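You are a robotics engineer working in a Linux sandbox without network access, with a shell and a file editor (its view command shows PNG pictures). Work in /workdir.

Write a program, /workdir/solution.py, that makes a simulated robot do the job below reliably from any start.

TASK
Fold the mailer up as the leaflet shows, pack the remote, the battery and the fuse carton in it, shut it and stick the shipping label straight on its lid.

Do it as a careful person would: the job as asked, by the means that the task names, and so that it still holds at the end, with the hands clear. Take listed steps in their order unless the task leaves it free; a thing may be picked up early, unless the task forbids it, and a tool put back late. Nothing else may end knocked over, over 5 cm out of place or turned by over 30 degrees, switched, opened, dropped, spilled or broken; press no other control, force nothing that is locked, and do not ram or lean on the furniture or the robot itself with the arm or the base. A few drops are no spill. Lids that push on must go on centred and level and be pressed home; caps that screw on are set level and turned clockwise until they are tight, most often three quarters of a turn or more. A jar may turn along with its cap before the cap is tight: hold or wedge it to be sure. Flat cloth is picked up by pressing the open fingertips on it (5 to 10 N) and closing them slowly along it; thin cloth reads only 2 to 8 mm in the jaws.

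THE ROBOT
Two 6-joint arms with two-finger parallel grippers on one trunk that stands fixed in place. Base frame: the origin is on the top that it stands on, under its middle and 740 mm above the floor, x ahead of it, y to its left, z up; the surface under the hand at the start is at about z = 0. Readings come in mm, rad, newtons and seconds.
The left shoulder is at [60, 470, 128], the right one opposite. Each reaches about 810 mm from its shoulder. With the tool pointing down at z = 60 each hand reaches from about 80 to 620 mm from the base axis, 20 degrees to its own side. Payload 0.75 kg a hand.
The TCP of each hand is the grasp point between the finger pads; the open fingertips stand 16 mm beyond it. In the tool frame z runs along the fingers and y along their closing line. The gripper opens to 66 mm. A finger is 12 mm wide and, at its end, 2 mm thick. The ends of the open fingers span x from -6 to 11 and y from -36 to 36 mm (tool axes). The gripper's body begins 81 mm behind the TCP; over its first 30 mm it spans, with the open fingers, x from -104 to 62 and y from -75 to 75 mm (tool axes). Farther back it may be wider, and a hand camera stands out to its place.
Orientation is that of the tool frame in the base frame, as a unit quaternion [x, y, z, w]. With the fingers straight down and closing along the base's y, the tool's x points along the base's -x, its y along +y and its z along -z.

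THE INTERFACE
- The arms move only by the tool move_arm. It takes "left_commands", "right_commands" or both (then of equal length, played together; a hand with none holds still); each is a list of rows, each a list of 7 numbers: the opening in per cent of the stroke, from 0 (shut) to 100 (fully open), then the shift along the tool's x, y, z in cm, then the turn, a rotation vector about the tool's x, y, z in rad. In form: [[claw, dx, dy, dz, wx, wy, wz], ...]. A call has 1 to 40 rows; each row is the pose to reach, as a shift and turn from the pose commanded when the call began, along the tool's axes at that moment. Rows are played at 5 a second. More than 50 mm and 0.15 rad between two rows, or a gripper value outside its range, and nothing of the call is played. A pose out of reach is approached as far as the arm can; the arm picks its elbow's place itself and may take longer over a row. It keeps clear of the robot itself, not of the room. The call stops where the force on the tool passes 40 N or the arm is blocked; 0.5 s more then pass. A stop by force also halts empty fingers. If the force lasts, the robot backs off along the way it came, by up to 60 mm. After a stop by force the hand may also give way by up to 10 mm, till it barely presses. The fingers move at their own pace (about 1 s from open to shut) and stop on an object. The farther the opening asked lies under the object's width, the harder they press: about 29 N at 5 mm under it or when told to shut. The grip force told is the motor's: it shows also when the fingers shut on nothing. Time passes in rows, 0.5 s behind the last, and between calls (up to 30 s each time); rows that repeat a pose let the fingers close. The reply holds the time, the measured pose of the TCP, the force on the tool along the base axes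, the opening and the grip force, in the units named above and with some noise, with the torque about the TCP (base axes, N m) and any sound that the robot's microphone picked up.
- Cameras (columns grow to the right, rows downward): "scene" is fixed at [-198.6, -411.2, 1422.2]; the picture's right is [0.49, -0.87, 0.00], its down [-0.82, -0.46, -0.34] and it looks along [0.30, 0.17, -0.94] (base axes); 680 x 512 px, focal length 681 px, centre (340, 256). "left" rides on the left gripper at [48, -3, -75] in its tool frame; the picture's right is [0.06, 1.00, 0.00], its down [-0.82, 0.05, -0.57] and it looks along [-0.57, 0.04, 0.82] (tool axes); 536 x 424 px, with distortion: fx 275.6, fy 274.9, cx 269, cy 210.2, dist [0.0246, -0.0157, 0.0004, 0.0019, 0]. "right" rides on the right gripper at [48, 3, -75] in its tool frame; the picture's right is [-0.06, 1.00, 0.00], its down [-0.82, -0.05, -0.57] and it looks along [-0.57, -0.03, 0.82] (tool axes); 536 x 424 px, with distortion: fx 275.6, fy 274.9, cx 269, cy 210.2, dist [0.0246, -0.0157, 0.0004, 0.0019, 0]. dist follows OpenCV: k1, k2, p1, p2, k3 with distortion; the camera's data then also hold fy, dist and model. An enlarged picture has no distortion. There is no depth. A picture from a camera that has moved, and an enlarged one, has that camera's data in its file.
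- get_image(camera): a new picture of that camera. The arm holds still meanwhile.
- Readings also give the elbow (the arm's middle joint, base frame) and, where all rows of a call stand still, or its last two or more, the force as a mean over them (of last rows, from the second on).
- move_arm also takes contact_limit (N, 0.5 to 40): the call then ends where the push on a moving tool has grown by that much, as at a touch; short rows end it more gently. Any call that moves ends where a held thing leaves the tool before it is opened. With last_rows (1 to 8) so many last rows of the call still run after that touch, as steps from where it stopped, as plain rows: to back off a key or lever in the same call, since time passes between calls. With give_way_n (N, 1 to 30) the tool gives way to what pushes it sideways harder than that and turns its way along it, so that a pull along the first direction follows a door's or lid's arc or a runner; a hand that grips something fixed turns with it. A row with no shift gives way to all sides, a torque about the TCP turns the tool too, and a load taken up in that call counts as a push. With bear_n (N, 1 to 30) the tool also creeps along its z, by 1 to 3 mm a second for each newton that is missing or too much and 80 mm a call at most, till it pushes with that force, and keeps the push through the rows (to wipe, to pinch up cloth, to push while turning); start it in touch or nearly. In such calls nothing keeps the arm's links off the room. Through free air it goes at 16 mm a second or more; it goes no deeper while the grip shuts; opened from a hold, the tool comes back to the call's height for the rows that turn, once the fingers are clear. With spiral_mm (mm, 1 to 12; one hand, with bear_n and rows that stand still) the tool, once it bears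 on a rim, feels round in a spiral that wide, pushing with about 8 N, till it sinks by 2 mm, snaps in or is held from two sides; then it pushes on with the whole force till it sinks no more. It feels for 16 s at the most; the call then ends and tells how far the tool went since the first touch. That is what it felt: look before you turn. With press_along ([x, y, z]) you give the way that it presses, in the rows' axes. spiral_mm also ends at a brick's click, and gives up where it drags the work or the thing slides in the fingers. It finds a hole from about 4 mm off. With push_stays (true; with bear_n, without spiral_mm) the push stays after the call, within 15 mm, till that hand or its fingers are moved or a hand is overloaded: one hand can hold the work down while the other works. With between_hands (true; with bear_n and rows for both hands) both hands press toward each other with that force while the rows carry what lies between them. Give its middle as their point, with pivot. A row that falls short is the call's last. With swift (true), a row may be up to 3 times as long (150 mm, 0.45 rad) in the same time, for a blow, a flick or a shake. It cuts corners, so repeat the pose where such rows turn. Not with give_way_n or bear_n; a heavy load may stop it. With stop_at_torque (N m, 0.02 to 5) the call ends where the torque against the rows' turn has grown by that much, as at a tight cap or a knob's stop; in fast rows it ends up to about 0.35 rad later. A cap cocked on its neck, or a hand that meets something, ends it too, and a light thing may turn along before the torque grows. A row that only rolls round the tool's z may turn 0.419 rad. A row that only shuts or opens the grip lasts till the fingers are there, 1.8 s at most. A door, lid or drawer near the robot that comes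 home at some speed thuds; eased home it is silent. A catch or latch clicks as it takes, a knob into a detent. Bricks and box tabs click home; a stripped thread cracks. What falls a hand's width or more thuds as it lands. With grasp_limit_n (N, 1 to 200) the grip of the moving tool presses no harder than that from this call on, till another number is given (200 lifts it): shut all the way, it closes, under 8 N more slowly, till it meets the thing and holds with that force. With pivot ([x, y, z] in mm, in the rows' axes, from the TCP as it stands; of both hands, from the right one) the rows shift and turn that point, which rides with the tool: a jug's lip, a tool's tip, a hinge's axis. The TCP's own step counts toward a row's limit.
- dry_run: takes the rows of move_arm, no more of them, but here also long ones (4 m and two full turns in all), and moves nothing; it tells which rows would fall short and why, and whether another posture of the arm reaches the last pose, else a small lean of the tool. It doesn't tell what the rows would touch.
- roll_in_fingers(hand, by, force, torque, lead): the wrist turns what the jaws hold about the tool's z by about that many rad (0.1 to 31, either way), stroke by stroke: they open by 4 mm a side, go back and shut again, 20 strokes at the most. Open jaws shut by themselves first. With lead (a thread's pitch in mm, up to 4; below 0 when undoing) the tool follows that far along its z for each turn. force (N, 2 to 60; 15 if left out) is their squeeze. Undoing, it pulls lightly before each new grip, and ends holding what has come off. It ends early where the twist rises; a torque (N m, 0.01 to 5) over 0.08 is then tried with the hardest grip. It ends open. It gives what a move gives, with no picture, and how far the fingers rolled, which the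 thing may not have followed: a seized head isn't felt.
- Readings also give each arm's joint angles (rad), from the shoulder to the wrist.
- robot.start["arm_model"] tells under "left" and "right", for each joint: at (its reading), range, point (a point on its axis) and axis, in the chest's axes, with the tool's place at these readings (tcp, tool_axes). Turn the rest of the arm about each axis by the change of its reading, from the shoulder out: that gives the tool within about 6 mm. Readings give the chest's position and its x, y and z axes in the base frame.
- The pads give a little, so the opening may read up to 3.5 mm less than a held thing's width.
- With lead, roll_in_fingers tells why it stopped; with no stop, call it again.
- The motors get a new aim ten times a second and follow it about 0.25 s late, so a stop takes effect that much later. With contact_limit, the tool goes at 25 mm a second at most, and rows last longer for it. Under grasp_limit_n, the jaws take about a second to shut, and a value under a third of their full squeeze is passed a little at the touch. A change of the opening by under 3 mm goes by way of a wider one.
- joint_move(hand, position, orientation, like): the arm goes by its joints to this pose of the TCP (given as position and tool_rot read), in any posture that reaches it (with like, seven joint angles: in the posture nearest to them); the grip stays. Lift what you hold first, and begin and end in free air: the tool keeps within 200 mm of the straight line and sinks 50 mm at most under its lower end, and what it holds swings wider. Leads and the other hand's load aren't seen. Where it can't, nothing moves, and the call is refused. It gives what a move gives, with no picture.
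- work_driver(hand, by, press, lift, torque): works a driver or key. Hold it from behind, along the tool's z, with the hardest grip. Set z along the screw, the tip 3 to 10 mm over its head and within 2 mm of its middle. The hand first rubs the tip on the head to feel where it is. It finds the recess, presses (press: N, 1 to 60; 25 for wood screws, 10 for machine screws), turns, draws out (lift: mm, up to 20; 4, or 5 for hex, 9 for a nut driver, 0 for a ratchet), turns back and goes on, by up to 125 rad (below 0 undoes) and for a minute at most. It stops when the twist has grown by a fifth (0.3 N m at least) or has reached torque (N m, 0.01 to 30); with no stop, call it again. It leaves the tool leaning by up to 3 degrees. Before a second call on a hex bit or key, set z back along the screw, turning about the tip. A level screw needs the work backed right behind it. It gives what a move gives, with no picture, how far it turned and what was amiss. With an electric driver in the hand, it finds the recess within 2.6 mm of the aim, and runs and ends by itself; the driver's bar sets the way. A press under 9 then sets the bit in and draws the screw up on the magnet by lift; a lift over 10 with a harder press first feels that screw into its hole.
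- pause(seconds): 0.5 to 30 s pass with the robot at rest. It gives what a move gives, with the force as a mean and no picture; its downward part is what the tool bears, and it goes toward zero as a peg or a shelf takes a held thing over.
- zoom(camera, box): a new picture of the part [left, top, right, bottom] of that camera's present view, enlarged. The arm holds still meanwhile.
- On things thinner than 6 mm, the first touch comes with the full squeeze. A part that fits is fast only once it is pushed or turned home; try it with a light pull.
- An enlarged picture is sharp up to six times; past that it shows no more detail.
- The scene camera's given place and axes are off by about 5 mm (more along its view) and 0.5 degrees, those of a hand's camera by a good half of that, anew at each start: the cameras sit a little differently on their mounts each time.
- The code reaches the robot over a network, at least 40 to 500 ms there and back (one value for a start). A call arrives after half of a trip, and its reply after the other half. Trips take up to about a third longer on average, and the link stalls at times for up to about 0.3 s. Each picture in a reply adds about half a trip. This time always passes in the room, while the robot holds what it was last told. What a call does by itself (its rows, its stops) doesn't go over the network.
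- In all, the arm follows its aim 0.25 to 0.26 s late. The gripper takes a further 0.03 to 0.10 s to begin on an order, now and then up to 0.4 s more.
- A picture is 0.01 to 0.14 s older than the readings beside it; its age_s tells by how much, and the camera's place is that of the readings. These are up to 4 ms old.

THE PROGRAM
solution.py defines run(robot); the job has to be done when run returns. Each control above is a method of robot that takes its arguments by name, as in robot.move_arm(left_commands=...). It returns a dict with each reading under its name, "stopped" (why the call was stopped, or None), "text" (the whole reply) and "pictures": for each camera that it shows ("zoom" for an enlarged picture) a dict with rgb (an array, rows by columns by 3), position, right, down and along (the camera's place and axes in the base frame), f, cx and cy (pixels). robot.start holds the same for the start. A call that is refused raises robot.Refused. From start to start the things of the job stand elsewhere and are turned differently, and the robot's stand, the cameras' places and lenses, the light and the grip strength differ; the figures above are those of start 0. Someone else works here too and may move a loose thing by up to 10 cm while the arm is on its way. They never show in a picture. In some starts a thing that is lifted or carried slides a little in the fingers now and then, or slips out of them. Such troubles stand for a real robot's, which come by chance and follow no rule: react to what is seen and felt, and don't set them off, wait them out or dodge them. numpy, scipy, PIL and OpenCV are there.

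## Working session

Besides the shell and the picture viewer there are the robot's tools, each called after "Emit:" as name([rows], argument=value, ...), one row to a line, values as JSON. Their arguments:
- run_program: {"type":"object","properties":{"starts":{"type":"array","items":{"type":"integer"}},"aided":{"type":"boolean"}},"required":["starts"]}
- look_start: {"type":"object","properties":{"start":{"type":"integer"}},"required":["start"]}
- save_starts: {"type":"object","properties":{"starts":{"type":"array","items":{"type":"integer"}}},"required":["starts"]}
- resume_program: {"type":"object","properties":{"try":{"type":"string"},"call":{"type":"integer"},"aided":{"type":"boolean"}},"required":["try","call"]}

Start 0 reads:
time_s: 0.0
left_position: [334.4, 116.3, 210.5]
left_tool_rot: [0.002, 1.0, 0.004, -0.004]
left_force: [-0.1, -0.3, -0.6]
left_moment: [0.02, -0.03, 0.03]
left_width: 65.6
left_gripper_force: 0.0
left_joint angles: [0.911, 0.318, 0.0, 1.201, 0.0, 1.635, 0.908]
left_elbow: [151.9, 351.3, 398.9]
right_position: [331.7, -123.1, 254.1]
right_tool_rot: [-0.001, 1.0, -0.005, -0.004]
right_force: [0.2, -0.9, 0.4]
right_moment: [-0.03, 0.01, -0.03]
right_width: 66.0
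right_gripper_force: 0.0
right_joint angles: [0.906, 0.314, 0.0, 1.059, 0.002, 1.782, 0.904]
right_elbow: [152.2, -352.2, 394.3]
chest position: [-0.0, -0.1, 128.0]
chest axes: [[1.0, 0.0, 0.0], [0.0, 1.0, 0.0], [0.0, 0.0, 1.0]]
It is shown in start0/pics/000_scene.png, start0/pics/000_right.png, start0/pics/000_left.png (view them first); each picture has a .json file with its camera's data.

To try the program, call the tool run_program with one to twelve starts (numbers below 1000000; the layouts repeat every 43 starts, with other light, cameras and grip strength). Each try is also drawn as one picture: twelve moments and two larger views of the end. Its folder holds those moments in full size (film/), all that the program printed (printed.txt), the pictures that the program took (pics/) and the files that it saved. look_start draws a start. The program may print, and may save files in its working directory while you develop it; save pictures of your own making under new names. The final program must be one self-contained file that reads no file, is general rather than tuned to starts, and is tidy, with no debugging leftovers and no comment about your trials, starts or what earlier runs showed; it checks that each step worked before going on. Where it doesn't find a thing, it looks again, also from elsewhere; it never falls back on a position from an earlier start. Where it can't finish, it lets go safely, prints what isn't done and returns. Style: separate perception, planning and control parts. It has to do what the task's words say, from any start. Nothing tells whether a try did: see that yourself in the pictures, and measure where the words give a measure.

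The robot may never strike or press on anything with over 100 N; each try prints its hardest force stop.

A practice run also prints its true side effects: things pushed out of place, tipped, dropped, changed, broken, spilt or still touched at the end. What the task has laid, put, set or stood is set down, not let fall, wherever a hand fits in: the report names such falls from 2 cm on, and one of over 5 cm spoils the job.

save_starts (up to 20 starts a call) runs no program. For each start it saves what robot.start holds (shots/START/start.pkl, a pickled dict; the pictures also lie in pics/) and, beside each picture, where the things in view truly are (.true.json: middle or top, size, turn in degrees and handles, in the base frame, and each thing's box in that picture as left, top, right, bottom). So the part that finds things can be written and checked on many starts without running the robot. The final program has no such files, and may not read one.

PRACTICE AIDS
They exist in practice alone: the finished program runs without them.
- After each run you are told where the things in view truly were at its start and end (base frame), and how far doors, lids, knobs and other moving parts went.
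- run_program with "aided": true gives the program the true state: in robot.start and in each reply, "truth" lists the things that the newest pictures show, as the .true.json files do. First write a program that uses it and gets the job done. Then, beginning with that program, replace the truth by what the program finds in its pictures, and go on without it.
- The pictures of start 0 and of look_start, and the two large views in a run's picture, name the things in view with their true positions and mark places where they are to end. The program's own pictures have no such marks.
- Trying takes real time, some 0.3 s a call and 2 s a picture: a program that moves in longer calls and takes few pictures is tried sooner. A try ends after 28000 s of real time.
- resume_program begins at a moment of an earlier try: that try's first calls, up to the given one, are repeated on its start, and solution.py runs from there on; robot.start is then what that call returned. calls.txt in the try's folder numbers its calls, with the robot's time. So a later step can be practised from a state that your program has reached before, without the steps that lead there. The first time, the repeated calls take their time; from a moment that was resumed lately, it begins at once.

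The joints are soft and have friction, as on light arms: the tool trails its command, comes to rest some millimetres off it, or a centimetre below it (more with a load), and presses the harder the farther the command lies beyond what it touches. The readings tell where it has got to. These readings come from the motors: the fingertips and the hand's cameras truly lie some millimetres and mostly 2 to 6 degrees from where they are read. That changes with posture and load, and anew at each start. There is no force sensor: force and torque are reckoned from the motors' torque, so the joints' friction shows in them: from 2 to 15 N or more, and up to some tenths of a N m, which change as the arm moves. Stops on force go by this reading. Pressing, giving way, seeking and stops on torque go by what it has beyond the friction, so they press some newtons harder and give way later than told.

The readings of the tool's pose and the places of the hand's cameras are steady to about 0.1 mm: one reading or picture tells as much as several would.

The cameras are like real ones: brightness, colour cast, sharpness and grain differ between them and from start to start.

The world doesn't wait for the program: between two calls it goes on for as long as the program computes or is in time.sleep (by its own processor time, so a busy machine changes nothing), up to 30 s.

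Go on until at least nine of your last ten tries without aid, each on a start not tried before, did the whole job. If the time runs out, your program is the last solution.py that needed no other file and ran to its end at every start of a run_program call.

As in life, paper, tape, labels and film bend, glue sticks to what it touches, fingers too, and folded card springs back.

```bash
cd /workdir; ls -laR . | head -50; cat start0/pics/*.json; nproc; free -g; python3 -c "import numpy, scipy, cv2, PIL; print(numpy.__version__, scipy.__version__, cv2.__version__, PIL.__version__)"; python3 --version
```

```text
.:
total 16
drwxr-xr-x  4 agent agent 4096 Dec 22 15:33 .
drwxr-xr-x 22 root  root  4096 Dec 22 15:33 ..
drwxr-xr-x  2 agent agent 4096 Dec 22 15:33 pics
drwxr-xr-x  3 agent agent 4096 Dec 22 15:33 start0

./pics:
total 8
drwxr-xr-x 2 agent agent 4096 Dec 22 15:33 .
drwxr-xr-x 4 agent agent 4096 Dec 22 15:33 ..

./start0:
total 12
drwxr-xr-x 3 agent agent 4096 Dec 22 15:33 .
drwxr-xr-x 4 agent agent 4096 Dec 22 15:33 ..
drwxr-xr-x 2 agent agent 4096 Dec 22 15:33 pics

./start0/pics:
total 984
drwxr-xr-x 2 agent agent   4096 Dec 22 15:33 .
drwxr-xr-x 3 agent agent   4096 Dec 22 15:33 ..
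-rw-r--r-- 1 agent agent    273 Jan  1  1970 000_left.json
-rw-r--r-- 1 agent agent 258025 Jan  1  1970 000_left.png
-rw-r--r-- 1 agent agent    276 Jan  1  1970 000_right.json
-rw-r--r-- 1 agent agent 256443 Jan  1  1970 000_right.png
-rw-r--r-- 1 agent agent    196 Jan  1  1970 000_scene.json
-rw-r--r-- 1 agent agent 466956 Jan  1  1970 000_scene.png
{"position": [287.9, 112.8, 287.1], "right": [-0.0574, 0.9983, 0.0096], "down": [0.8205, 0.0417, 0.5701], "along": [0.5687, 0.0406, -0.8216], "f": 275.6, "cx": 269.0, "cy": 210.2, "fy": 274.9, "dist": [0.0246, -0.0157, 0.0004, 0.0019, 0], "model": "radial", "age_s": 0.031}{"position": [285.9, -117.7, 329.4], "right": [0.0578, 0.9983, -0.0106], "down": [0.8213, -0.0415, 0.5689], "along": [0.5675, -0.0416, -0.8223], "f": 275.6, "cx": 269.0, "cy": 210.2, "fy": 274.9, "dist": [0.0246, -0.0157, 0.0004, 0.0019, 0], "model": "radial", "age_s": 0.037}{"position": [-198.6, -411.2, 1422.2], "right": [0.4909, -0.8712, 0.0], "down": [-0.8181, -0.461, -0.3437], "along": [0.2994, 0.1687, -0.9391], "f": 681.4, "cx": 340.0, "cy": 256.0, "age_s": 0.02}2
               total        used        free      shared  buff/cache   available
Mem:               3           0           3           0           0           3
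Swap:              0           0           0
2.3.5 1.16.1 4.12.0 12.3.0
Python 3.13.15
```

View /workdir/start0/pics/000_scene.png

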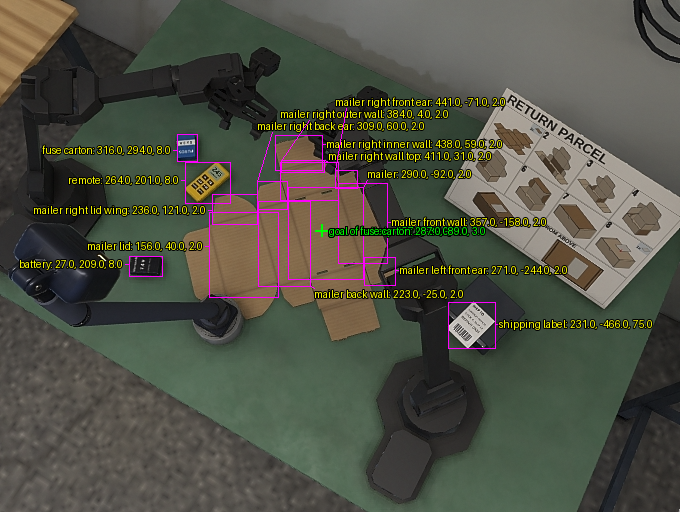

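View /workdir/start0/pics/000_right.png

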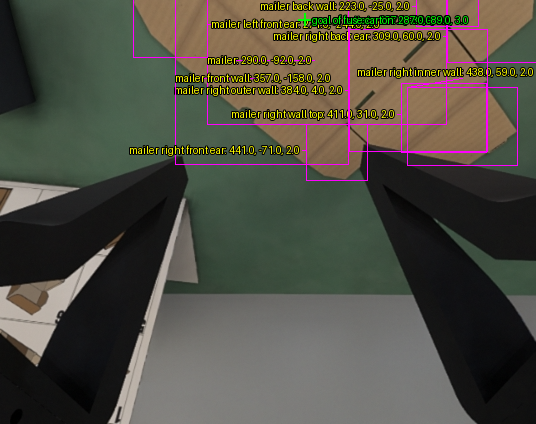

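View /workdir/start0/pics/000_left.png

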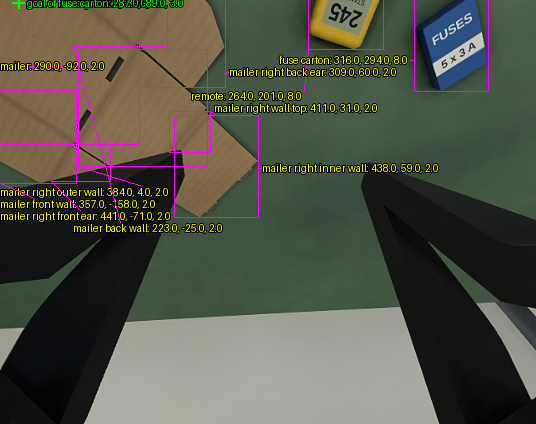

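Emit:
save_starts(starts=[0,1,2,3,4,5,6,7,8,9,10,11,12,13,14,15,16,17,18,19])

```text
shots/0: start.pkl, pics/000_scene.true.json, pics/000_right.true.json, pics/000_left.true.json
shots/1: start.pkl, pics/000_scene.true.json, pics/000_right.true.json, pics/000_left.true.json
shots/2: start.pkl, pics/000_scene.true.json, pics/000_right.true.json, pics/000_left.true.json
shots/3: start.pkl, pics/000_scene.true.json, pics/000_right.true.json, pics/000_left.true.json
shots/4: start.pkl, pics/000_scene.true.json, pics/000_right.true.json, pics/000_left.true.json
shots/5: start.pkl, pics/000_scene.true.json, pics/000_right.true.json, pics/000_left.true.json
shots/6: start.pkl, pics/000_scene.true.json, pics/000_right.true.json, pics/000_left.true.json
shots/7: start.pkl, pics/000_scene.true.json, pics/000_right.true.json, pics/000_left.true.json
shots/8: start.pkl, pics/000_scene.true.json, pics/000_right.true.json, pics/000_left.true.json
shots/9: start.pkl, pics/000_scene.true.json, pics/000_right.true.json, pics/000_left.true.json
shots/10: start.pkl, pics/000_scene.true.json, pics/000_right.true.json, pics/000_left.true.json
shots/11: start.pkl, pics/000_scene.true.json, pics/000_right.true.json, pics/000_left.true.json
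shots/12: start.pkl, pics/000_scene.true.json, pics/000_right.true.json, pics/000_left.true.json
shots/13: start.pkl, pics/000_scene.true.json, pics/000_right.true.json, pics/000_left.true.json
shots/14: start.pkl, pics/000_scene.true.json, pics/000_right.true.json, pics/000_left.true.json
shots/15: start.pkl, pics/000_scene.true.json, pics/000_right.true.json, pics/000_left.true.json
shots/16: start.pkl, pics/000_scene.true.json, pics/000_right.true.json, pics/000_left.true.json
shots/17: start.pkl, pics/000_scene.true.json, pics/000_right.true.json, pics/000_left.true.json
shots/18: start.pkl, pics/000_scene.true.json, pics/000_right.true.json, pics/000_left.true.json
shots/19: start.pkl, pics/000_scene.true.json, pics/000_right.true.json, pics/000_left.true.json
```

```bash
cd /workdir; ls shots shots/0 shots/0/pics; cat shots/0/pics/*scene*.true.json
```

```text
shots:
0
1
10
11
12
13
14
15
16
17
18
19
2
3
4
5
6
7
8
9

shots/0:
pics
start.pkl

shots/0/pics:
000_left.json
000_left.png
000_left.true.json
000_right.json
000_right.png
000_right.true.json
000_scene.json
000_scene.png
000_scene.true.json
{"time_s": 0.0, "things": [{"name": "mailer", "centre": [290.0, -92.0, 2.0], "size": [196.0, 118.0, 3.0], "yaw": 45.0, "tilt": 0, "foot_top_z": [0.0, 3.0], "box": [288, 187, 363, 279]}, {"name": "remote", "centre": [264.0, 201.0, 8.0], "size": [48.0, 100.0, 16.0], "yaw": -106.0, "tilt": 0, "foot_top_z": [0.0, 17.0], "box": [185, 162, 230, 203]}, {"name": "mailer inside", "top": [287.0, -89.0, 3.0], "size": [152.0, 91.0], "yaw": 45.0}, {"name": "battery", "centre": [27.0, 209.0, 8.0], "size": [40.0, 66.0, 16.0], "yaw": 26.0, "tilt": 0, "foot_top_z": [0.0, 16.0], "box": [129, 256, 162, 276]}, {"name": "fuse carton", "centre": [316.0, 294.0, 8.0], "size": [42.0, 60.0, 16.0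], "yaw": 125.0, "tilt": 0, "foot_top_z": [0.0, 16.0], "box": [177, 134, 197, 161]}, {"name": "shipping label", "centre": [231.0, -466.0, 75.0], "size": [58.0, 80.0, 0.0], "yaw": -107.0, "tilt": 0, "foot_top_z": [75.0, 76.0], "box": [448, 302, 495, 348]}, {"name": "mailer right back ear", "centre": [309.0, 60.0, 2.0], "handles": [[326.0, 72.0, 2.0]], "moves": "turns", "axis": [0.71, -0.7, 0.0], "pivot": [289.0, 43.0, 2.0], "now": 0.0, "shut_open": [90.0, 0.0], "box": [257, 181, 287, 209]}, {"name": "mailer right lid wing", "centre": [236.0, 121.0, 2.0], "handles": [[247.0, 148.0, 2.0]], "moves": "turns", "axis": [0.71, -0.7, 0.0], "pivot": [219.0, 101.0, 2.0], "now": 0.0, "shut_open": [90.0, 0.0], "box": [212, 194, 257, 224]}, {"name": "mailer right wall top", "centre": [411.0, 31.0, 2.0], "moves": "turns", "axis": [0.71, -0.7, 0.0], "pivot": [409.0, 29.0, 2.0], "now": 0.0, "shut_open": [90.0, 0.0], "box": [281, 160, 324, 172]}, {"name": "mailer right inner wall", "centre": [438.0, 59.0, 2.0], "handles": [[457.0, 78.0, 2.0]], "moves": "turns", "axis": [0.71, -0.7, 0.0], "pivot": [414.0, 34.0, 2.0], "now": 0.0, "shut_open": [90.0, 0.0], "box": [275, 135, 322, 170]}, {"name": "mailer right outer wall", "centre": [384.0, 4.0, 2.0], "moves": "turns", "axis": [0.71, -0.7, 0.0], "pivot": [359.0, -22.0, 2.0], "now": -0.0, "shut_open": [90.0, 0.0], "box": [280, 162, 338, 200]}, {"name": "mailer front wall", "centre": [357.0, -158.0, 2.0], "moves": "turns", "axis": [-0.7, -0.71, 0.0], "pivot": [332.0, -133.0, 2.0], "now": 0.0, "shut_open": [90.0, 0.0], "box": [338, 183, 387, 263]}, {"name": "mailer right front ear", "centre": [441.0, -71.0, 2.0], "handles": [[453.0, -53.0, 2.0]], "moves": "turns", "axis": [0.71, -0.7, 0.0], "pivot": [424.0, -91.0, 2.0], "now": -0.0, "shut_open":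 [90.0, 0.0], "box": [335, 170, 357, 188]}, {"name": "mailer back wall", "centre": [223.0, -25.0, 2.0], "moves": "turns", "axis": [0.7, 0.71, 0.0], "pivot": [248.0, -50.0, 2.0], "now": -0.0, "shut_open": [90.0, 0.0], "box": [258, 201, 310, 286]}, {"name": "mailer left front ear", "centre": [271.0, -244.0, 2.0], "handles": [[254.0, -255.0, 2.0]], "moves": "turns", "axis": [-0.71, 0.7, 0.0], "pivot": [291.0, -226.0, 2.0], "now": -0.0, "shut_open": [90.0, 0.0], "box": [364, 257, 395, 285]}, {"name": "mailer lid", "centre": [156.0, 40.0, 2.0], "moves": "turns", "axis": [0.7, 0.71, 0.0], "pivot": [197.0, 0.0, 2.0], "now": -0.0, "shut_open": [90.0, 0.0], "box": [209, 212, 278, 297]}]}
```

Emit:
save_starts(starts=[20,21,22,23,24,25,26,27,28,29,30,31,32,33,34,35,36,37,38,39])

```text
shots/20: start.pkl, pics/000_scene.true.json, pics/000_right.true.json, pics/000_left.true.json
shots/21: start.pkl, pics/000_scene.true.json, pics/000_right.true.json, pics/000_left.true.json
shots/22: start.pkl, pics/000_scene.true.json, pics/000_right.true.json, pics/000_left.true.json
shots/23: start.pkl, pics/000_scene.true.json, pics/000_right.true.json, pics/000_left.true.json
shots/24: start.pkl, pics/000_scene.true.json, pics/000_right.true.json, pics/000_left.true.json
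shots/25: start.pkl, pics/000_scene.true.json, pics/000_right.true.json, pics/000_left.true.json
shots/26: start.pkl, pics/000_scene.true.json, pics/000_right.true.json, pics/000_left.true.json
shots/27: start.pkl, pics/000_scene.true.json, pics/000_right.true.json, pics/000_left.true.json
shots/28: start.pkl, pics/000_scene.true.json, pics/000_right.true.json, pics/000_left.true.json
shots/29: start.pkl, pics/000_scene.true.json, pics/000_right.true.json, pics/000_left.true.json
shots/30: start.pkl, pics/000_scene.true.json, pics/000_right.true.json, pics/000_left.true.json
shots/31: start.pkl, pics/000_scene.true.json, pics/000_right.true.json, pics/000_left.true.json
shots/32: start.pkl, pics/000_scene.true.json, pics/000_right.true.json, pics/000_left.true.json
shots/33: start.pkl, pics/000_scene.true.json, pics/000_right.true.json, pics/000_left.true.json
shots/34: start.pkl, pics/000_scene.true.json, pics/000_right.true.json, pics/000_left.true.json
shots/35: start.pkl, pics/000_scene.true.json, pics/000_right.true.json, pics/000_left.true.json
shots/36: start.pkl, pics/000_scene.true.json, pics/000_right.true.json, pics/000_left.true.json
shots/37: start.pkl, pics/000_scene.true.json, pics/000_right.true.json, pics/000_left.true.json
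shots/38: start.pkl, pics/000_scene.true.json, pics/000_right.true.json, pics/000_left.true.json
shots/39: start.pkl, pics/000_scene.true.json, pics/000_right.true.json, pics/000_left.true.json
```

Emit:
save_starts(starts=[40,41,42,43,44,45])

```text
shots/40: start.pkl, pics/000_scene.true.json, pics/000_right.true.json, pics/000_left.true.json
shots/41: start.pkl, pics/000_scene.true.json, pics/000_right.true.json, pics/000_left.true.json
shots/42: start.pkl, pics/000_scene.true.json, pics/000_right.true.json, pics/000_left.true.json
shots/43: start.pkl, pics/000_scene.true.json, pics/000_right.true.json, pics/000_left.true.json
shots/44: start.pkl, pics/000_scene.true.json, pics/000_right.true.json, pics/000_left.true.json
shots/45: start.pkl, pics/000_scene.true.json, pics/000_right.true.json, pics/000_left.true.json
```

```bash
cd /workdir; cat > /tmp/a.py <<'E'
import pickle, json, numpy as np
d=pickle.load(open('shots/0/start.pkl','rb'))
for k,v in d.items():
    if k=='pictures':
        for c,p in v.items(): print(c,{a:(b if a!='rgb' else b.shape) for a,b in p.items()})
    else: print(k,v)
E
python3 /tmp/a.py
```

```text
stopped None
text time_s: 0.0
left_position: [334.4, 116.3, 210.5]
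left_tool_rot: [0.002, 1.0, 0.004, -0.004]
left_force: [-0.1, -0.3, -0.6]
left_moment: [0.02, -0.03, 0.03]
left_width: 65.6
left_gripper_force: 0.0
left_joint angles: [0.911, 0.318, 0.0, 1.201, 0.0, 1.635, 0.908]
left_elbow: [151.9, 351.3, 398.9]
right_position: [331.7, -123.1, 254.1]
right_tool_rot: [-0.001, 1.0, -0.005, -0.004]
right_force: [0.2, -0.9, 0.4]
right_moment: [-0.03, 0.01, -0.03]
right_width: 66.0
right_gripper_force: 0.0
right_joint angles: [0.906, 0.314, 0.0, 1.059, 0.002, 1.782, 0.904]
right_elbow: [152.2, -352.2, 394.3]
chest position: [-0.0, -0.1, 128.0]
chest axes: [[1.0, 0.0, 0.0], [0.0, 1.0, 0.0], [0.0, 0.0, 1.0]]
time_s 0.0
left_position [334.4, 116.3, 210.5]
left_tool_rot [0.002, 1.0, 0.004, -0.004]
left_force [-0.1, -0.3, -0.6]
left_moment [0.02, -0.03, 0.03]
left_width 65.6
left_gripper_force 0.0
left_joint angles [0.911, 0.318, 0.0, 1.201, 0.0, 1.635, 0.908]
left_elbow [151.9, 351.3, 398.9]
right_position [331.7, -123.1, 254.1]
right_tool_rot [-0.001, 1.0, -0.005, -0.004]
right_force [0.2, -0.9, 0.4]
right_moment [-0.03, 0.01, -0.03]
right_width 66.0
right_gripper_force 0.0
right_joint angles [0.906, 0.314, 0.0, 1.059, 0.002, 1.782, 0.904]
right_elbow [152.2, -352.2, 394.3]
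chest position [-0.0, -0.1, 128.0]
chest axes [[1.0, 0.0, 0.0], [0.0, 1.0, 0.0], [0.0, 0.0, 1.0]]
scene {'position': array([-198.6, -411.2, 1422.2]), 'right': array([ 0.4909, -0.8712,  0.    ]), 'down': array([-0.8181, -0.461 , -0.3437]), 'along': array([ 0.2994,  0.1687, -0.9391]), 'f': 681.4, 'cx': 340.0, 'cy': 256.0, 'age_s': 0.02, 'rgb': (512, 680, 3)}
right {'position': array([ 285.9, -117.7,  329.4]), 'right': array([ 0.0578,  0.9983, -0.0106]), 'down': array([ 0.8213, -0.0415,  0.5689]), 'along': array([ 0.5675, -0.0416, -0.8223]), 'f': 275.6, 'cx': 269.0, 'cy': 210.2, 'fy': 274.9, 'dist': array([ 0.0246, -0.0157,  0.0004,  0.0019,  0.    ]), 'model': 'radial', 'age_s': 0.037, 'rgb': (424, 536, 3)}
left {'position': array([287.9, 112.8, 287.1]), 'right': array([-0.0574,  0.9983,  0.0096]), 'down': array([0.8205, 0.0417, 0.5701]), 'along': array([ 0.5687,  0.0406, -0.8216]), 'f': 275.6, 'cx': 269.0, 'cy': 210.2, 'fy': 274.9, 'dist': array([ 0.0246, -0.0157,  0.0004,  0.0019,  0.    ]), 'model': 'radial', 'age_s': 0.031, 'rgb': (424, 536, 3)}
arm_model {'left': {'at': [0.91071, 0.31817, 0.0, 1.20026, 0.00052, 1.63572, 0.90722], 'range': [[-3.05433, 3.05433], [-1.81514, 1.22173], [0.0, 0.0], [0.03491, 3.10669], [-3.05433, 3.05433], [-1.8326, 2.19911], [-3.05433, 3.05433]], 'point': [[60.0, 470.0, -48.0], [60.0, 470.0, 0.0], [60.0, 470.0, 0.0], [152.2, 351.2, 266.4], [274.7, 193.4, 276.9], [335.9, 114.5, 282.1], [335.1, 115.5, 177.4]], 'axis': [[0.0, 0.0, -1.0], [0.7899, 0.6132, 0.0], [0.0, 0.0, 0.0], [0.7899, 0.6132, 0.0], [-0.6123, 0.7889, -0.0525], [0.79, 0.6132, -0.0004], [0.0079, -0.0095, 0.9999]], 'slides': [False, False, False, False, False, False, False], 'tcp': [334.4, 116.4, 82.4], 'tool_axes': [[-1.0, 0.0027, 0.0072], [0.0028, 1.0, 0.0095], [-0.0071, 0.0095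, -0.9999]]}, 'right': {'at': [0.90548, 0.31346, 0.0, 1.05994, 0.00157, 1.78163, 0.90338], 'range': [[-3.05433, 3.05433], [-1.81514, 1.22173], [0.0, 0.0], [0.03491, 3.10669], [-3.05433, 3.05433], [-1.8326, 2.19911], [-3.05433, 3.05433]], 'point': [[60.0, -470.0, -48.0], [60.0, -470.0, 0.0], [60.0, -470.0, 0.0], [152.1, -352.7, 267.1], [273.1, -198.4, 306.3], [333.7, -121.2, 325.9], [332.7, -122.2, 221.2]], 'axis': [[0.0, 0.0, 1.0], [-0.7867, 0.6173, 0.0], [0.0, 0.0, 0.0], [-0.7867, 0.6173, 0.0], [0.6053, 0.7715, 0.1961], [-0.7869, 0.6171, 0.0015], [-0.0095, -0.0096, -0.9999]], 'slides': [False, False, False, False, False, False, False], 'tcp': [331.8, -123.2, 126.2], 'tool_axes': [[-1.0, -0.0016, 0.0087], [-0.0017, 1.0, -0.0096], [-0.0087, -0.0096, -0.9999]]}}
```

```bash
cd /workdir; cat > /tmp/a.py <<'E'
import pickle, json, numpy as np
from PIL import Image
for s in range(46):
    T={}
    for c in ['scene','left','right']:
        for t in json.load(open(f'shots/{s}/pics/000_{c}.true.json'))['things']: T[t['name']]=t
    d=pickle.load(open(f'shots/{s}/start.pkl','rb'))
    o=f'{s:2d} '
    for n in ['mailer','remote','battery','fuse carton','shipping label']:
        if n in T:
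            t=T[n]; o+=f"{n[:3]} {[int(x) for x in t['centre']]} {int(t['yaw'])} {[int(x) for x in t['size']]} | "
        else: o+=n[:3]+' - | '
    o+=str(T.get('mailer inside',{}).get('size'))
    print(o, [n for n in T if not n.startswith('mailer') and n not in ['remote','battery','fuse carton','shipping label']], d['pictures']['scene']['position'])
for k in range(4):
    M=Image.new('RGB',(680*3,512*4))
    for i in range(12):
        s=k*12+i
        if s<46: M.paste(Image.fromarray(pickle.load(open(f'shots/{s}/start.pkl','rb'))['pictures']['scene']['rgb']),(680*(i%3),512*(i//3)))
    M.save(f'/tmp/m{k}.png')
E
python3 /tmp/a.py
```

```text
 0 mai [290, -92, 2] 45 [196, 118, 3] | rem [264, 201, 8] -106 [48, 100, 16] | bat [27, 209, 8] 26 [40, 66, 16] | fus [316, 294, 8] 125 [42, 60, 16] | shi [231, -466, 75] -107 [58, 80, 0] | [152.0, 91.0] [] [-198.6 -411.2 1422.2]
 1 mai [361, -52, 2] 74 [196, 118, 3] | rem [523, 308, 8] 77 [48, 100, 16] | bat [118, 227, 8] -42 [40, 66, 16] | fus [331, 342, 8] 44 [42, 60, 16] | shi [410, -336, 75] -81 [58, 80, 0] | [152.0, 91.0] [] [-185.2   73.  1421.4]
 2 mai [287, -5, 2] 161 [196, 118, 3] | rem [152, 259, 8] 167 [48, 100, 16] | bat [331, 201, 8] 122 [40, 66, 16] | fus [355, 378, 8] -112 [42, 60, 16] | shi [232, -490, 75] -55 [58, 80, 0] | [152.0, 91.0] [] [-106.6  158.1 1125.1]
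 3 mai [204, -16, 2] -108 [196, 118, 3] | rem [372, 279, 8] -98 [48, 100, 16] | bat [459, 131, 8] 173 [40, 66, 16] | fus [169, 278, 8] 27 [42, 60, 16] | shi [226, -418, 75] -113 [58, 80, 0] | [152.0, 91.0] [] [ -98.1 -343.9 1464.2]
 4 mai [183, 84, 2] -116 [196, 118, 3] | rem [455, 262, 8] -47 [48, 100, 16] | bat [329, 361, 8] -73 [40, 66, 16] | fus [160, 328, 8] 164 [42, 60, 16] | shi [290, -330, 75] -82 [58, 80, 0] | [152.0, 91.0] [] [  49.9  117.9 1148.5]
 5 mai [178, -126, 2] 152 [196, 118, 3] | rem [367, -450, 8] 20 [48, 100, 16] | bat [232, -427, 8] -34 [40, 66, 16] | fus [633, -272, 8] 61 [42, 60, 16] | shi [38, 272, 75] 166 [58, 80, 0] | [152.0, 91.0] [] [ 303.3  352.3 1512.7]
 6 mai [259, -40, 2] -114 [196, 118, 3] | rem [314, 311, 8] -72 [48, 100, 16] | bat [81, 213, 8] -50 [40, 66, 16] | fus [253, 478, 8] -109 [42, 60, 16] | shi [413, -357, 75] -79 [58, 80, 0] | [152.0, 91.0] [] [  73.3 -249.7 1207.4]
 7 mai [240, 69, 2] -101 [196, 118, 3] | rem [493, 274, 8] -126 [48, 100, 16] | bat [283, 412, 8] 12 [40, 66, 16] | fus [461, 392, 8] -159 [42, 60, 16] | shi [121, -270, 75] -123 [58, 80, 0] | [152.0, 91.0] [] [ -761.2 -1487.1  1511.8]
 8 mai [218, 16, 2] -113 [196, 118, 3] | rem [427, 257, 8] 73 [48, 100, 16] | bat [175, 257, 8] -135 [40, 66, 16] | fus [360, 409, 8] 161 [42, 60, 16] | shi [284, -417, 75] -102 [58, 80, 0] | [152.0, 91.0] [] [-271.1   -8.8 1462.3]
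 9 mai [269, 60, 2] -78 [196, 118, 3] | rem [397, 462, 8] -37 [48, 100, 16] | bat [125, 290, 8] -126 [40, 66, 16] | fus [331, 358, 8] -14 [42, 60, 16] | shi [330, -294, 75] -95 [58, 80, 0] | [152.0, 91.0] [] [  62.9  -86.8 1099. ]
10 mai [189, -12, 2] -105 [196, 118, 3] | rem [514, 148, 8] -38 [48, 100, 16] | bat [254, 270, 8] 107 [40, 66, 16] | fus [312, 410, 8] 85 [42, 60, 16] | shi [354, -391, 75] -70 [58, 80, 0] | [152.0, 91.0] [] [-119.7  -60.1 1163.6]
11 mai [331, 98, 2] -115 [196, 118, 3] | rem [214, 365, 8] -79 [48, 100, 16] | bat [242, 473, 8] -89 [40, 66, 16] | fus [424, 422, 8] 177 [42, 60, 16] | shi [230, -351, 75] -83 [58, 80, 0] | [152.0, 91.0] ['label feeder', 'leaflet'] [ -805.6 -1638.2  1265.6]
12 mai [225, 36, 2] -54 [196, 118, 3] | rem [504, 255, 8] -145 [48, 100, 16] | bat [186, 347, 8] 151 [40, 66, 16] | fus [335, 422, 8] 38 [42, 60, 16] | shi [183, -327, 75] -88 [58, 80, 0] | [152.0, 91.0] [] [  -3.   198.  1137.5]
13 mai [183, 47, 2] -107 [196, 118, 3] | rem [447, 332, 8] 2 [48, 100, 16] | bat [196, 446, 8] -145 [40, 66, 16] | fus [332, 398, 8] 68 [42, 60, 16] | shi [180, -285, 75] -124 [58, 80, 0] | [152.0, 91.0] [] [ -488.6 -1097.2   520.3]
14 mai [166, -133, 2] -69 [196, 118, 3] | rem [423, 135, 8] -94 [48, 100, 16] | bat [184, 300, 8] 76 [40, 66, 16] | fus [334, 220, 8] 168 [42, 60, 16] | shi [354, -377, 75] -89 [58, 80, 0] | [152.0, 91.0] [] [-160.5 -154.8 1149.6]
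15 mai [369, -40, 2] -81 [196, 118, 3] | rem [439, 199, 8] 2 [48, 100, 16] | bat [110, 222, 8] 39 [40, 66, 16] | fus [381, 391, 8] -3 [42, 60, 16] | shi [271, -412, 75] -84 [58, 80, 0] | [152.0, 91.0] [] [  29.5   93.9 1134.3]
16 mai [242, 31, 2] -77 [196, 118, 3] | rem [405, 337, 8] -149 [48, 100, 16] | bat [31, 232, 8] 157 [40, 66, 16] | fus [196, 431, 8] -135 [42, 60, 16] | shi [162, -340, 75] -78 [58, 80, 0] | [152.0, 91.0] ['leaflet', 'label feeder'] [-102.1 -119.4 1116.6]
17 mai [300, -77, 2] -91 [196, 118, 3] | rem [434, 132, 8] 85 [48, 100, 16] | bat [112, 278, 8] 72 [40, 66, 16] | fus [391, 284, 8] 74 [42, 60, 16] | shi [246, -478, 75] -67 [58, 80, 0] | [152.0, 91.0] [] [-149.2 -343.8 1450.4]
18 mai [396, 79, 2] 62 [196, 118, 3] | rem [336, 508, 8] -92 [48, 100, 16] | bat [323, 333, 8] 101 [40, 66, 16] | fus [380, 409, 8] 5 [42, 60, 16] | shi [335, -268, 75] -97 [58, 80, 0] | [152.0, 91.0] ['label feeder', 'leaflet'] [-151.  -233.7 1417.4]
19 mai [233, 57, 2] -107 [196, 118, 3] | rem [310, 357, 8] -150 [48, 100, 16] | bat [432, 247, 8] 80 [40, 66, 16] | fus [499, 380, 8] -90 [42, 60, 16] | shi [301, -382, 75] -66 [58, 80, 0] | [152.0, 91.0] [] [ 101.6 -246.3 1091.9]
20 mai [210, -2, 2] -121 [196, 118, 3] | rem [206, 402, 8] -139 [48, 100, 16] | bat [418, 226, 8] 155 [40, 66, 16] | fus [468, 142, 8] 76 [42, 60, 16] | shi [344, -436, 75] -75 [58, 80, 0] | [152.0, 91.0] [] [   2.3  187.4 1148.4]
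21 mai [170, -30, 2] -89 [196, 118, 3] | rem [435, 157, 8] -81 [48, 100, 16] | bat [131, 324, 8] 48 [40, 66, 16] | fus [348, 242, 8] 134 [42, 60, 16] | shi [314, -395, 75] -114 [58, 80, 0] | [152.0, 91.0] [] [-248.8  199.5 1398. ]
22 mai [288, 51, 2] -89 [196, 118, 3] | rem [536, 276, 8] 75 [48, 100, 16] | bat [314, 396, 8] -126 [40, 66, 16] | fus [160, 280, 8] -49 [42, 60, 16] | shi [275, -359, 75] -71 [58, 80, 0] | [152.0, 91.0] [] [-5.0000e-01 -2.3610e+02  1.1296e+03]
23 mai [324, -51, 2] -71 [196, 118, 3] | rem [458, 237, 8] 103 [48, 100, 16] | bat [128, 191, 8] 121 [40, 66, 16] | fus [503, 380, 8] 124 [42, 60, 16] | shi [208, -350, 75] -113 [58, 80, 0] | [152.0, 91.0] [] [ 148.4  161.1 1153. ]
24 mai [350, -23, 2] -80 [196, 118, 3] | rem [186, 235, 8] -10 [48, 100, 16] | bat [253, 344, 8] -27 [40, 66, 16] | fus [456, 252, 8] 160 [42, 60, 16] | shi [189, -305, 75] -82 [58, 80, 0] | [152.0, 91.0] [] [-108.  -140.8 1466.4]
25 mai [196, 121, 2] -95 [196, 118, 3] | rem [418, 455, 8] -45 [48, 100, 16] | bat [269, 426, 8] -113 [40, 66, 16] | fus [345, 333, 8] 141 [42, 60, 16] | shi [341, -280, 75] -118 [58, 80, 0] | [152.0, 91.0] ['label feeder', 'leaflet'] [ -31.2    8.5 1127.3]
26 mai [433, -3, 2] 31 [196, 118, 3] | rem [131, 338, 8] -74 [48, 100, 16] | bat [94, 125, 8] -141 [40, 66, 16] | fus [251, 371, 8] 65 [42, 60, 16] | shi [120, -314, 75] -67 [58, 80, 0] | [152.0, 91.0] [] [-365.8 -688.7  679.4]
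27 mai [346, -110, 2] -60 [196, 118, 3] | rem [478, 261, 8] -6 [48, 100, 16] | bat [345, 211, 8] 16 [40, 66, 16] | fus [271, 357, 8] 142 [42, 60, 16] | shi [255, -481, 75] -115 [58, 80, 0] | [152.0, 91.0] [] [  39.    77.  1178.7]
28 mai [204, 50, 2] -129 [196, 118, 3] | rem [49, 252, 8] 146 [48, 100, 16] | bat [280, 302, 8] -102 [40, 66, 16] | fus [208, 381, 8] 18 [42, 60, 16] | shi [304, -286, 75] -101 [58, 80, 0] | [152.0, 91.0] ['leaflet', 'label feeder'] [-128.2   64.2 1202.9]
29 mai [385, -25, 2] -38 [196, 118, 3] | rem [535, 380, 8] -118 [48, 100, 16] | bat [222, 250, 8] -170 [40, 66, 16] | fus [307, 482, 8] 164 [42, 60, 16] | shi [270, -294, 75] -116 [58, 80, 0] | [152.0, 91.0] [] [-2.0000e-01  1.6670e+02  1.1477e+03]
30 mai [254, -117, 2] -112 [196, 118, 3] | rem [356, 299, 8] 137 [48, 100, 16] | bat [94, 117, 8] -14 [40, 66, 16] | fus [424, 150, 8] 16 [42, 60, 16] | shi [367, -395, 75] -103 [58, 80, 0] | [152.0, 91.0] [] [-166.1 -390.7 1458.2]
31 mai [218, -35, 2] -125 [196, 118, 3] | rem [207, 356, 8] -38 [48, 100, 16] | bat [398, 381, 8] 101 [40, 66, 16] | fus [337, 260, 8] -36 [42, 60, 16] | shi [418, -390, 75] -102 [58, 80, 0] | [152.0, 91.0] [] [  68.  -179.4 1163.1]
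32 mai [183, 72, 2] -109 [196, 118, 3] | rem [336, 239, 8] 174 [48, 100, 16] | bat [86, 290, 8] 116 [40, 66, 16] | fus [252, 375, 8] 51 [42, 60, 16] | shi [280, -390, 75] -99 [58, 80, 0] | [152.0, 91.0] ['label feeder', 'leaflet'] [-162.6 -164.4 1100.8]
33 mai [278, -169, 2] -117 [196, 118, 3] | rem [426, 122, 8] 121 [48, 100, 16] | bat [218, 151, 8] 120 [40, 66, 16] | fus [317, 251, 8] -73 [42, 60, 16] | shi [254, -501, 75] -102 [58, 80, 0] | [152.0, 91.0] [] [   8.6 -469.  1127.7]
34 mai [291, 26, 2] -98 [196, 118, 3] | rem [431, 317, 8] -80 [48, 100, 16] | bat [92, 327, 8] 167 [40, 66, 16] | fus [294, 371, 8] 133 [42, 60, 16] | shi [406, -233, 75] -113 [58, 80, 0] | [152.0, 91.0] [] [ -79.6  -42.5 1112.9]
35 mai [218, -90, 2] -57 [196, 118, 3] | rem [515, 176, 8] -162 [48, 100, 16] | bat [85, 162, 8] 113 [40, 66, 16] | fus [214, 154, 8] 94 [42, 60, 16] | shi [394, -462, 75] -89 [58, 80, 0] | [152.0, 91.0] [] [  54.3 -445.4 1102.9]
36 mai [257, -66, 2] -74 [196, 118, 3] | rem [565, 221, 8] 72 [48, 100, 16] | bat [440, 219, 8] -35 [40, 66, 16] | fus [388, 384, 8] 160 [42, 60, 16] | shi [319, -371, 75] -121 [58, 80, 0] | [152.0, 91.0] [] [  -1.7 -246.9 1114.4]
37 mai [179, -173, 2] 144 [196, 118, 3] | rem [497, -215, 8] 28 [48, 100, 16] | bat [500, -485, 8] -133 [40, 66, 16] | fus [302, -454, 8] 156 [42, 60, 16] | shi [39, 200, 75] 140 [58, 80, 0] | [152.0, 91.0] [] [ 566.1  -23.  1088.7]
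38 mai [172, -40, 2] -77 [196, 118, 3] | rem [481, 207, 8] -163 [48, 100, 16] | bat [378, 218, 8] -51 [40, 66, 16] | fus [255, 400, 8] -160 [42, 60, 16] | shi [326, -414, 75] -86 [58, 80, 0] | [152.0, 91.0] [] [ -31.4 -137.3 1191.5]
39 mai [392, 59, 2] 98 [196, 118, 3] | rem [113, 279, 8] 117 [48, 100, 16] | bat [229, 303, 8] 84 [40, 66, 16] | fus [230, 546, 8] 87 [42, 60, 16] | shi [122, -225, 75] -78 [58, 80, 0] | [152.0, 91.0] ['leaflet', 'label feeder'] [-220.1 -786.6 1306.9]
40 mai [256, 51, 2] -76 [196, 118, 3] | rem [390, 364, 8] -70 [48, 100, 16] | bat [114, 325, 8] 29 [40, 66, 16] | fus [259, 515, 8] 90 [42, 60, 16] | shi [247, -270, 75] -121 [58, 80, 0] | [152.0, 91.0] [] [ -82.9 -718.6 1256. ]
41 mai [134, 77, 2] -84 [196, 118, 3] | rem [449, 250, 8] -133 [48, 100, 16] | bat [259, 354, 8] -12 [40, 66, 16] | fus [459, 353, 8] 120 [42, 60, 16] | shi [195, -363, 75] -104 [58, 80, 0] | [152.0, 91.0] [] [ -64.1  176.9 1097.2]
42 mai [243, -22, 2] -78 [196, 118, 3] | rem [428, 319, 8] -122 [48, 100, 16] | bat [482, 191, 8] 88 [40, 66, 16] | fus [234, 376, 8] 37 [42, 60, 16] | shi [257, -399, 75] -95 [58, 80, 0] | [152.0, 91.0] [] [  -9.5  133.5 1129. ]
43 mai [290, -92, 2] 45 [196, 118, 3] | rem [264, 201, 8] -106 [48, 100, 16] | bat [27, 209, 8] 26 [40, 66, 16] | fus [316, 294, 8] 125 [42, 60, 16] | shi [231, -466, 75] -107 [58, 80, 0] | [152.0, 91.0] [] [   7.4 -230.1 1140.8]
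44 mai [361, -52, 2] 74 [196, 118, 3] | rem [523, 308, 8] 77 [48, 100, 16] | bat [118, 227, 8] -42 [40, 66, 16] | fus [331, 342, 8] 44 [42, 60, 16] | shi [410, -336, 75] -81 [58, 80, 0] | [152.0, 91.0] [] [  61.5   -2.  1140. ]
45 mai [287, -5, 2] 161 [196, 118, 3] | rem [152, 259, 8] 167 [48, 100, 16] | bat [331, 201, 8] 122 [40, 66, 16] | fus [355, 378, 8] -112 [42, 60, 16] | shi [232, -490, 75] -55 [58, 80, 0] | [152.0, 91.0] [] [  55.2  -66.3 1197.7]
```

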